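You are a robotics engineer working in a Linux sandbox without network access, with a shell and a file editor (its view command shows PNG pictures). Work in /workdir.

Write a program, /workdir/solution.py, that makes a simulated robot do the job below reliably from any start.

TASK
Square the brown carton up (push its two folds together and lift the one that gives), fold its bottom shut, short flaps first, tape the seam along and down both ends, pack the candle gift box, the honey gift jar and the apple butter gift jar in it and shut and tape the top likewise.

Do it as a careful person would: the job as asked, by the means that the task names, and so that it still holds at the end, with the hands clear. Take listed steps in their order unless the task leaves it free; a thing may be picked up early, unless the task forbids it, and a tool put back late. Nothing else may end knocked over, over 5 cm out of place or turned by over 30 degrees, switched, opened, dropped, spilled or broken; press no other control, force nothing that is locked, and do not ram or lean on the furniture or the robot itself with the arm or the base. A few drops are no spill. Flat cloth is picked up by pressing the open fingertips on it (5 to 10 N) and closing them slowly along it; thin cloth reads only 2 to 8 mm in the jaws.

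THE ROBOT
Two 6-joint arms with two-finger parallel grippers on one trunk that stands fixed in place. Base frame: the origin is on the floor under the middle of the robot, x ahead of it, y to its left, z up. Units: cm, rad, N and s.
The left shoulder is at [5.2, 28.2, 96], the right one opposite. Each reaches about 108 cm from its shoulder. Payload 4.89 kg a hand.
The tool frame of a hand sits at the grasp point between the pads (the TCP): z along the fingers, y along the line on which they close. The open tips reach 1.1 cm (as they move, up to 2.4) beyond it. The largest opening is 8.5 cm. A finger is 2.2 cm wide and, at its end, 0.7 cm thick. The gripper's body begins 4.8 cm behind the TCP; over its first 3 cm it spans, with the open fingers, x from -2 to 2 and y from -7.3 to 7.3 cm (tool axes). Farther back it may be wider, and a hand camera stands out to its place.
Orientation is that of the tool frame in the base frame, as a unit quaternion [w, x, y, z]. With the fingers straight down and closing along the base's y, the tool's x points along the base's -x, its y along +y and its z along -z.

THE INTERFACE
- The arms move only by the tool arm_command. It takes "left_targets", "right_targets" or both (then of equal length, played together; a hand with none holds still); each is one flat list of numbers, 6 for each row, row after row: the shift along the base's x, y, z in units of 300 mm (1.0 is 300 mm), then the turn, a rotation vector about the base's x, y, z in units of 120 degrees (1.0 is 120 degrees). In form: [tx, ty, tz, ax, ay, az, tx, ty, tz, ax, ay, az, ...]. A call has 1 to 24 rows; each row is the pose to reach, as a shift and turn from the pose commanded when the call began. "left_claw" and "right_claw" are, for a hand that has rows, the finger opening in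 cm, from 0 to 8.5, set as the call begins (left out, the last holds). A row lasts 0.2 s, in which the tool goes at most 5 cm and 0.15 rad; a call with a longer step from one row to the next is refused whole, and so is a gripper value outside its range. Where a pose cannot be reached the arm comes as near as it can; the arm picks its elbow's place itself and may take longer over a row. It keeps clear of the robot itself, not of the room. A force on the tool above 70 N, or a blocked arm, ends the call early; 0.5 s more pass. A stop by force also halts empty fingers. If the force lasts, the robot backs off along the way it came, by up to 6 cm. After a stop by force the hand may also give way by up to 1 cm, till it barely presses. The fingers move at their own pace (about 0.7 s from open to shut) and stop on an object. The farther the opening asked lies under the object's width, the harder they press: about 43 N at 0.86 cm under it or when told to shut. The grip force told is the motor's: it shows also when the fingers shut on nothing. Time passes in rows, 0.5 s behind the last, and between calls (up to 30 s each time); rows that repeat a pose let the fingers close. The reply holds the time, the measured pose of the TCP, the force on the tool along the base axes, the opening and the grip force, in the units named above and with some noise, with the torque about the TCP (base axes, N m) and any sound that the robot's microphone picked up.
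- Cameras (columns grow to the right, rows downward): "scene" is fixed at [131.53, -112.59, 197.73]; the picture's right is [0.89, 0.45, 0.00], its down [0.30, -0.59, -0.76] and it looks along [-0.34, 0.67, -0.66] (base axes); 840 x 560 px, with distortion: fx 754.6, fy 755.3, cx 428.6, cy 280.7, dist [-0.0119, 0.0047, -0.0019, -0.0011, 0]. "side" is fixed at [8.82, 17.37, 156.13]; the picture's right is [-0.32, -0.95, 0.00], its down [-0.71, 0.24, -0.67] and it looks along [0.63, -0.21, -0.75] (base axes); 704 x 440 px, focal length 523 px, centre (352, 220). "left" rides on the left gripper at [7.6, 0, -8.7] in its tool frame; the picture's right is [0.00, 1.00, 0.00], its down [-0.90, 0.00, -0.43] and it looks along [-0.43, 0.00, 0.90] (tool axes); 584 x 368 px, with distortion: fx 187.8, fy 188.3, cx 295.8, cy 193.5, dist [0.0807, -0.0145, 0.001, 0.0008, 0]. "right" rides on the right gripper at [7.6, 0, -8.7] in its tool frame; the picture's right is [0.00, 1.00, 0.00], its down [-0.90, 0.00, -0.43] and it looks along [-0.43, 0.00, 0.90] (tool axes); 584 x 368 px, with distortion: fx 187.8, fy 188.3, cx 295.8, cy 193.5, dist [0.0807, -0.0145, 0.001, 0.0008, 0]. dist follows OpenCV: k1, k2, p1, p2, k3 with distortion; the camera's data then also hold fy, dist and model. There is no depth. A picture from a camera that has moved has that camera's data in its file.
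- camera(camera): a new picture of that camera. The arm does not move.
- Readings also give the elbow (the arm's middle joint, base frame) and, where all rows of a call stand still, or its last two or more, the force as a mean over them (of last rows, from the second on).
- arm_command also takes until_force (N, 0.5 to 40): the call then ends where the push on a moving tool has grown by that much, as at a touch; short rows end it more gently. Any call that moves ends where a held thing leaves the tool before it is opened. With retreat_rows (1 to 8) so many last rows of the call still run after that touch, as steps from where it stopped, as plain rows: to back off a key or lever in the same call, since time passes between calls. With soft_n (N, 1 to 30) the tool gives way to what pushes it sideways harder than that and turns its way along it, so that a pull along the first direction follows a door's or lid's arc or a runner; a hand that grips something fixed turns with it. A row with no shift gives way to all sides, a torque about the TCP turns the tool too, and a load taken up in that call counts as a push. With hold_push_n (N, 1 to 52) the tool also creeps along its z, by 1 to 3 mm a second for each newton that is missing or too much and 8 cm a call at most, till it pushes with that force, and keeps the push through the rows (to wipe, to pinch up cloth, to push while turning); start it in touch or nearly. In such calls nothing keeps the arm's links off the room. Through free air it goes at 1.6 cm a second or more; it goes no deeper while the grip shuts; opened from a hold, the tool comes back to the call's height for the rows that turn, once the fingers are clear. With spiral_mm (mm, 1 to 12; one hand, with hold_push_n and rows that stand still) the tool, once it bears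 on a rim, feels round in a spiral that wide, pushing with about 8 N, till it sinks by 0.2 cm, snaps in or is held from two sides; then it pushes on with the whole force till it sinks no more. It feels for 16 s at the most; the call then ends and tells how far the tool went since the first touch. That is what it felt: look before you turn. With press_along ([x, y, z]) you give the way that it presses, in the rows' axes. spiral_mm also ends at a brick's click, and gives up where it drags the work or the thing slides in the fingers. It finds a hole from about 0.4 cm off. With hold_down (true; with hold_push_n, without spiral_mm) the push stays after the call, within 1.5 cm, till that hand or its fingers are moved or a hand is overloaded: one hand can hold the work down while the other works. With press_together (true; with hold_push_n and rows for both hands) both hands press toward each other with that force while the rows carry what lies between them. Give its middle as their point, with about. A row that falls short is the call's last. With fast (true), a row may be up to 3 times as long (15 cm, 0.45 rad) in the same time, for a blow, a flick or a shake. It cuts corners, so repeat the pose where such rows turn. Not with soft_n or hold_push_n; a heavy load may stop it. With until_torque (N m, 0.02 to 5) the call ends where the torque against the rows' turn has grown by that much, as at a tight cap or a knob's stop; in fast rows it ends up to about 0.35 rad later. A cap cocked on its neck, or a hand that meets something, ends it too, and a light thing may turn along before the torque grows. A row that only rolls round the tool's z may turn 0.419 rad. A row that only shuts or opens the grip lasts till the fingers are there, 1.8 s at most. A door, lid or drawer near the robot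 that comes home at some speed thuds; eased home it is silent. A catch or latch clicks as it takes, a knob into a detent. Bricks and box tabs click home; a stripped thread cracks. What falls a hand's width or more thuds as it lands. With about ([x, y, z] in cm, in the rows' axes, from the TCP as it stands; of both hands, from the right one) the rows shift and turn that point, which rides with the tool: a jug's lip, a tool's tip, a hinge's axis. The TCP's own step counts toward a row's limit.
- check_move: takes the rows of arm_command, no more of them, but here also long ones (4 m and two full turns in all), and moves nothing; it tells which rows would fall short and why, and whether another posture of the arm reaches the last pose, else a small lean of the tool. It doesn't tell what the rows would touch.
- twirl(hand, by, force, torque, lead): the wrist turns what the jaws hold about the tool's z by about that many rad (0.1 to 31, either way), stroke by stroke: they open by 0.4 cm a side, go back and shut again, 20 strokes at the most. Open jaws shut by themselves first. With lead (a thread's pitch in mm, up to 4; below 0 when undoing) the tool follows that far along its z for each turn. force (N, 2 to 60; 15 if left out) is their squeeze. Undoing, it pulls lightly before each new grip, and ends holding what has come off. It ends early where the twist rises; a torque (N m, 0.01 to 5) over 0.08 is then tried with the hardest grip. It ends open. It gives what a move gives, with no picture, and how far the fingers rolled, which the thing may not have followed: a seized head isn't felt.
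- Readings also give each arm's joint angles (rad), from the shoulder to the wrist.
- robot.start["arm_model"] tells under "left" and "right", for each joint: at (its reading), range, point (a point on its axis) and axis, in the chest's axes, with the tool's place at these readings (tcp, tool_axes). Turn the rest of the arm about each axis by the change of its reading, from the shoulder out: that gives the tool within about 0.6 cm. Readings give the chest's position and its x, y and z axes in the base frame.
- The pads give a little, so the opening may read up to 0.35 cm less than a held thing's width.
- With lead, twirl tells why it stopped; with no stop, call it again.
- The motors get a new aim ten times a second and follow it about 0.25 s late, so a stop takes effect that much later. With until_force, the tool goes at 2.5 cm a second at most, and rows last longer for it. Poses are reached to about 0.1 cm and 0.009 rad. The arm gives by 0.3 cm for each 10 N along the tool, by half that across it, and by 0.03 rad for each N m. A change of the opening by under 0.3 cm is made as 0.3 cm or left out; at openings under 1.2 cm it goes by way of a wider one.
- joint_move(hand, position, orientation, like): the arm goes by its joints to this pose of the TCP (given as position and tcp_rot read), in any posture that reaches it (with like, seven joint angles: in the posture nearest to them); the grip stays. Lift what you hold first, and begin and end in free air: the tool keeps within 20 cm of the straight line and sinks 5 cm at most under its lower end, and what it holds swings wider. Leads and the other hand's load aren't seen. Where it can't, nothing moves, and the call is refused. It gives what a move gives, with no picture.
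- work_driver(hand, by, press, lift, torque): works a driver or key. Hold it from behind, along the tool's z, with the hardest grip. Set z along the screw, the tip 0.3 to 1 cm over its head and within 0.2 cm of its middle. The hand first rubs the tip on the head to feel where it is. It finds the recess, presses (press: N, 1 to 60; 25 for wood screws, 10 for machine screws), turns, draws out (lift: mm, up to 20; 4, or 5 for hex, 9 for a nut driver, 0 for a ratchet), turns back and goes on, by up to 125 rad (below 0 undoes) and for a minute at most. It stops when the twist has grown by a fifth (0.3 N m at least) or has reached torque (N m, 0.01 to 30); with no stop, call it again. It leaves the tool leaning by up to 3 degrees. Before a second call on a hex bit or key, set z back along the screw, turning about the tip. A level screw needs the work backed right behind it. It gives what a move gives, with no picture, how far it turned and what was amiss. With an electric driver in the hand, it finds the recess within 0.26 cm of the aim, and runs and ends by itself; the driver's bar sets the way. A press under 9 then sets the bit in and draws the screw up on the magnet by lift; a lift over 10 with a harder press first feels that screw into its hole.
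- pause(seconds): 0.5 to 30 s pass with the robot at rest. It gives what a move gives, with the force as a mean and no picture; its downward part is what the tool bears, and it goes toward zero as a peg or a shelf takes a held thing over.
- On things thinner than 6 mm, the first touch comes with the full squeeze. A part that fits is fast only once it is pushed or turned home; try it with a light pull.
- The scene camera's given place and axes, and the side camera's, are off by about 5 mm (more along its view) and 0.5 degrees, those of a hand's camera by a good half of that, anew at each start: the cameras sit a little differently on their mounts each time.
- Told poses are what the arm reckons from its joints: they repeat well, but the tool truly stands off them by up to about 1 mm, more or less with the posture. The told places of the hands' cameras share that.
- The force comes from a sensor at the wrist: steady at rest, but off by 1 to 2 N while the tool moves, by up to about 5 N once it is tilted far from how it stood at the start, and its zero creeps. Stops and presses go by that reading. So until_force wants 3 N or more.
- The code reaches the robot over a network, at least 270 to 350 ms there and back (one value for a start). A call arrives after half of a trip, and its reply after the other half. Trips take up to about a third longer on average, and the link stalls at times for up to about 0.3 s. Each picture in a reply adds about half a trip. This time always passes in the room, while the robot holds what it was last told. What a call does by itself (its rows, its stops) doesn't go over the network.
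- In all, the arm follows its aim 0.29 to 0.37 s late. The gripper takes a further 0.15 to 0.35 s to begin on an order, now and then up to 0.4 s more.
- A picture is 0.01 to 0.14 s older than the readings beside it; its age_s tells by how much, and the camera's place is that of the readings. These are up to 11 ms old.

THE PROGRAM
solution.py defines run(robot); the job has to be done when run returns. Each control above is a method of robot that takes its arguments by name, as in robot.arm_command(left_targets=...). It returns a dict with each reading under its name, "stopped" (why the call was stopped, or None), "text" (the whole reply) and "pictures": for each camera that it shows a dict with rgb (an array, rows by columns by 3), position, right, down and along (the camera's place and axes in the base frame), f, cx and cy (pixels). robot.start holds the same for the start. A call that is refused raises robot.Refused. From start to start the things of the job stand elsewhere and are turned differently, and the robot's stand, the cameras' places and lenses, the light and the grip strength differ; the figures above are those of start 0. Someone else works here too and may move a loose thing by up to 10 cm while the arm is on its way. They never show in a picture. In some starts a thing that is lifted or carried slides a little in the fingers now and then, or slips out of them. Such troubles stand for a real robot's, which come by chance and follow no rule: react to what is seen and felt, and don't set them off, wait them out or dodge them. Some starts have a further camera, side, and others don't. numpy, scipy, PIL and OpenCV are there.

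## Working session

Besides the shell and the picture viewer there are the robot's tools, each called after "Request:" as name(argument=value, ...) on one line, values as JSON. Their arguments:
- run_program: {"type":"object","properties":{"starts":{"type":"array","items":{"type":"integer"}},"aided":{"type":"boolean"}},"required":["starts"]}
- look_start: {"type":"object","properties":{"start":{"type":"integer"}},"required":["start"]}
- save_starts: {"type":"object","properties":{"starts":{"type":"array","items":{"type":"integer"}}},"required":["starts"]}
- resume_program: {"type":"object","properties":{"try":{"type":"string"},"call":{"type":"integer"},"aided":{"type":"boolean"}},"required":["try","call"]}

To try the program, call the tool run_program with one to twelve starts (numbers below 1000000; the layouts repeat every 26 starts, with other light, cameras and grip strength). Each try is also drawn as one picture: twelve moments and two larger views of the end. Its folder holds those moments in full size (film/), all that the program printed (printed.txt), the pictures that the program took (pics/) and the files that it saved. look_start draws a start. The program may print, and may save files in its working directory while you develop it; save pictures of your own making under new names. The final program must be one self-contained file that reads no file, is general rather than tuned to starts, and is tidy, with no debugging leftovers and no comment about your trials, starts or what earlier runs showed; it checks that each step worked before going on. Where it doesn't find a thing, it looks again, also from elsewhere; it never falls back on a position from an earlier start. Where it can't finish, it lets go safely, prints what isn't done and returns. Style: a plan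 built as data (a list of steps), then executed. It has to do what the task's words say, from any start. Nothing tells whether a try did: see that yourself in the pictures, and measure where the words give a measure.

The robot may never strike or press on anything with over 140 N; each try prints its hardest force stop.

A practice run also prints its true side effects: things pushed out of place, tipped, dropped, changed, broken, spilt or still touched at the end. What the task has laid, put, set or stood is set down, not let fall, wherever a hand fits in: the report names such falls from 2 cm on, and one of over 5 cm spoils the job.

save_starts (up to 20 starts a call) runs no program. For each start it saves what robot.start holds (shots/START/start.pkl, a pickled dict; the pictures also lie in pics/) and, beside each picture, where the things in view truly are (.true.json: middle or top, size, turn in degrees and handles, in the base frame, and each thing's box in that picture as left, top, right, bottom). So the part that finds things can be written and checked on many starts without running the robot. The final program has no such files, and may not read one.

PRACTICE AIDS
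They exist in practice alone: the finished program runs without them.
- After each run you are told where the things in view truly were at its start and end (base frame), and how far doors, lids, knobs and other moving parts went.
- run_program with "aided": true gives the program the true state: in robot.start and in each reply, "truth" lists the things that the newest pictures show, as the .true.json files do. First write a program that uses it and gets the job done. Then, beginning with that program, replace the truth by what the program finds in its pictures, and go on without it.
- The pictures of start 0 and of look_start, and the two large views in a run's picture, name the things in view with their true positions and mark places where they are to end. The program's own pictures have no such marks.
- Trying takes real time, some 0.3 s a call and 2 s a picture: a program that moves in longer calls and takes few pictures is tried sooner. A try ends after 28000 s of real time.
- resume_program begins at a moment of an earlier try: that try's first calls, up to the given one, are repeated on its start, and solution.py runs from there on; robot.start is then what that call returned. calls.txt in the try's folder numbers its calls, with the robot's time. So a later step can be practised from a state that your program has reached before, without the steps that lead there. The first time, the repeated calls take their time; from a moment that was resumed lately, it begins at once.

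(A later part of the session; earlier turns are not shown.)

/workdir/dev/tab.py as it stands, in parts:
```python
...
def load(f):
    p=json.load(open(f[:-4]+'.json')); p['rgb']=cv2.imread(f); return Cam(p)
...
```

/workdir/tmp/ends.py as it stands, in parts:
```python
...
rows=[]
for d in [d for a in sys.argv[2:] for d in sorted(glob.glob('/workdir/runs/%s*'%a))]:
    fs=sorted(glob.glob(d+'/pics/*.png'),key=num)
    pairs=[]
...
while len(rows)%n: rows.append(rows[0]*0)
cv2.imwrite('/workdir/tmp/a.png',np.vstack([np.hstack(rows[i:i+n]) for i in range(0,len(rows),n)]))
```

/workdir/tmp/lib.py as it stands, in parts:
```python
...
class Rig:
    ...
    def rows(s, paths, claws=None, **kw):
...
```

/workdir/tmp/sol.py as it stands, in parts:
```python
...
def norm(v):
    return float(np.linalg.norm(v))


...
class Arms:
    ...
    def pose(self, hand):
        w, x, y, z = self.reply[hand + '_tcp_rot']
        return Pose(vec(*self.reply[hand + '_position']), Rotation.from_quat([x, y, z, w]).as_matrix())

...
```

View /workdir/runs/077_start74/film.png

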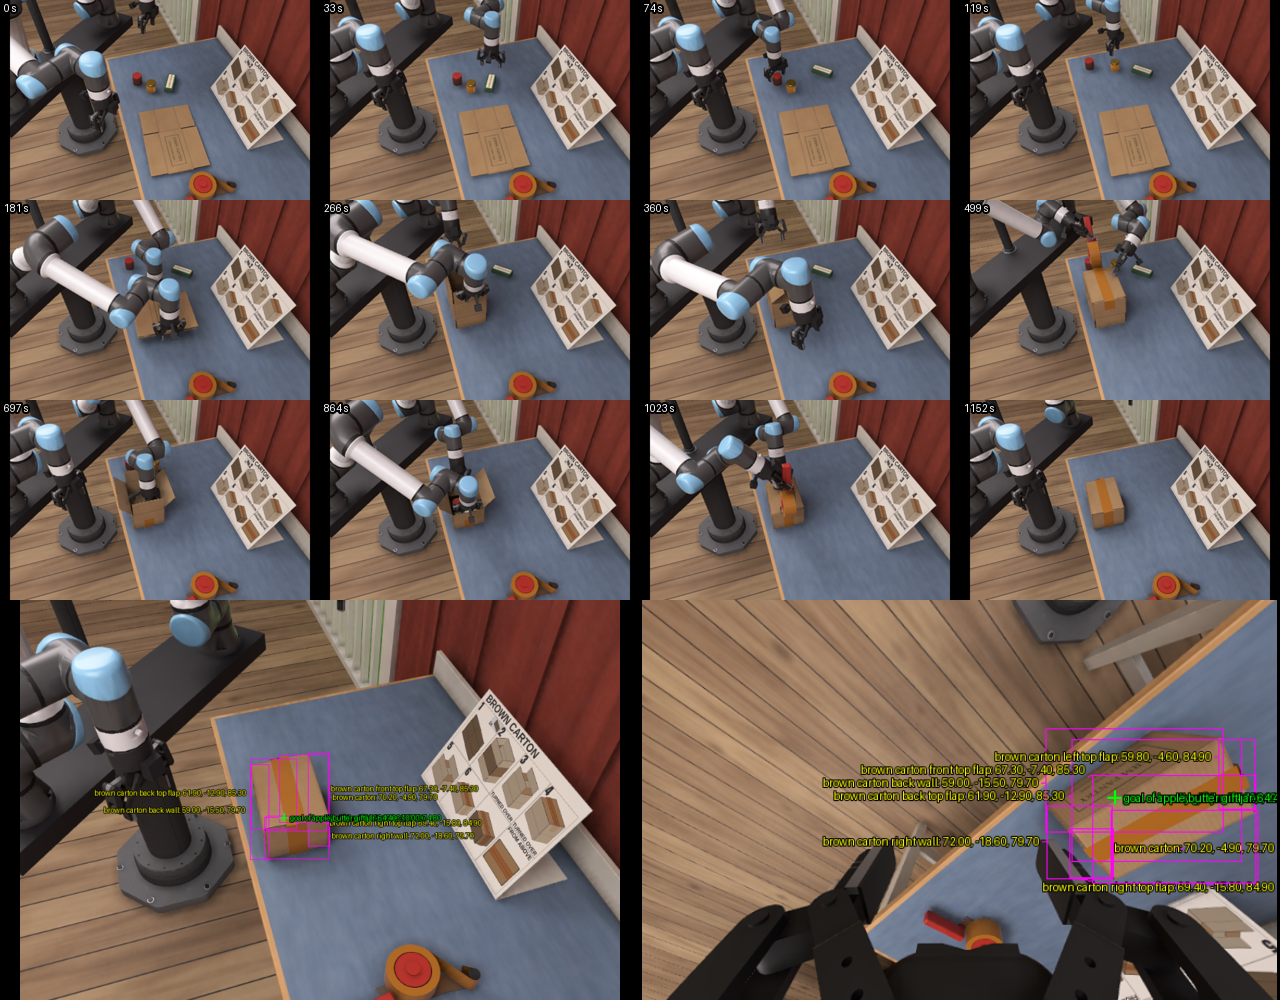

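```bash
cd /workdir; cat > tmp/ends2.py <<'E'
# ends2.py prefix: sheets of the bottom tape (bot.png), the top tape (top.png) and the packed gifts (in.png)
import sys,glob,json,os,cv2,numpy as np
def num(f): return int(os.path.basename(f).split('_')[0])
def pos(f): return np.array(json.load(open(f[:-4]+'.json'))['position'])
def tile(d,f,box=(20,280,170,420)):
    im=cv2.imread(f)[box[0]:box[1],box[2]:box[3]].copy()
    cv2.putText(im,os.path.basename(d)[9:]+':'+str(num(f)),(2,14),0,.45,(0,255,255),1); return im
def sheet(name,rows,n):
    while len(rows)%n: rows.append(rows[0]*0)
    cv2.imwrite('/workdir/tmp/'+name,np.vstack([np.hstack(rows[i:i+n]) for i in range(0,len(rows),n)]))
bot,top,ins=[],[],[]
for d in [d for a in sys.argv[1:] for d in sorted(glob.glob('/workdir/runs/%s*'%a))]:
    fs=sorted(glob.glob(d+'/pics/*.png'),key=num)
    pairs=[(a,b) for a,b in zip(fs,fs[1:]) if 'left' in a[-9:] and 'right' in b[-10:] and num(b)-num(a)<=2 and abs(pos(a)[2]-pos(b)[2])<1.5 and 35<np.linalg.norm(pos(a)-pos(b))<75 and pos(a)[2]<118]
    gaps=[i for i in range(1,len(pairs)) if num(pairs[i][0])-num(pairs[i-1][0])>70 and pos(pairs[i-1][0])[2]>105.5]
    bot.append(np.hstack([tile(d,f) for f in pairs[gaps[0]]])); top.append(np.hstack([tile(d,f) for f in pairs[-1]]))
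    last=[p for p in pairs if 102.6<pos(p[0])[2]<106][-1]
    ins.append(tile(d,fs[fs.index(last[0])-1],(40,300,140,460)))
sheet('bot.png',bot,3); sheet('top.png',top,3); sheet('in.png',ins,4)
E
python3 tmp/ends2.py 077
```

```text
(no output)
```

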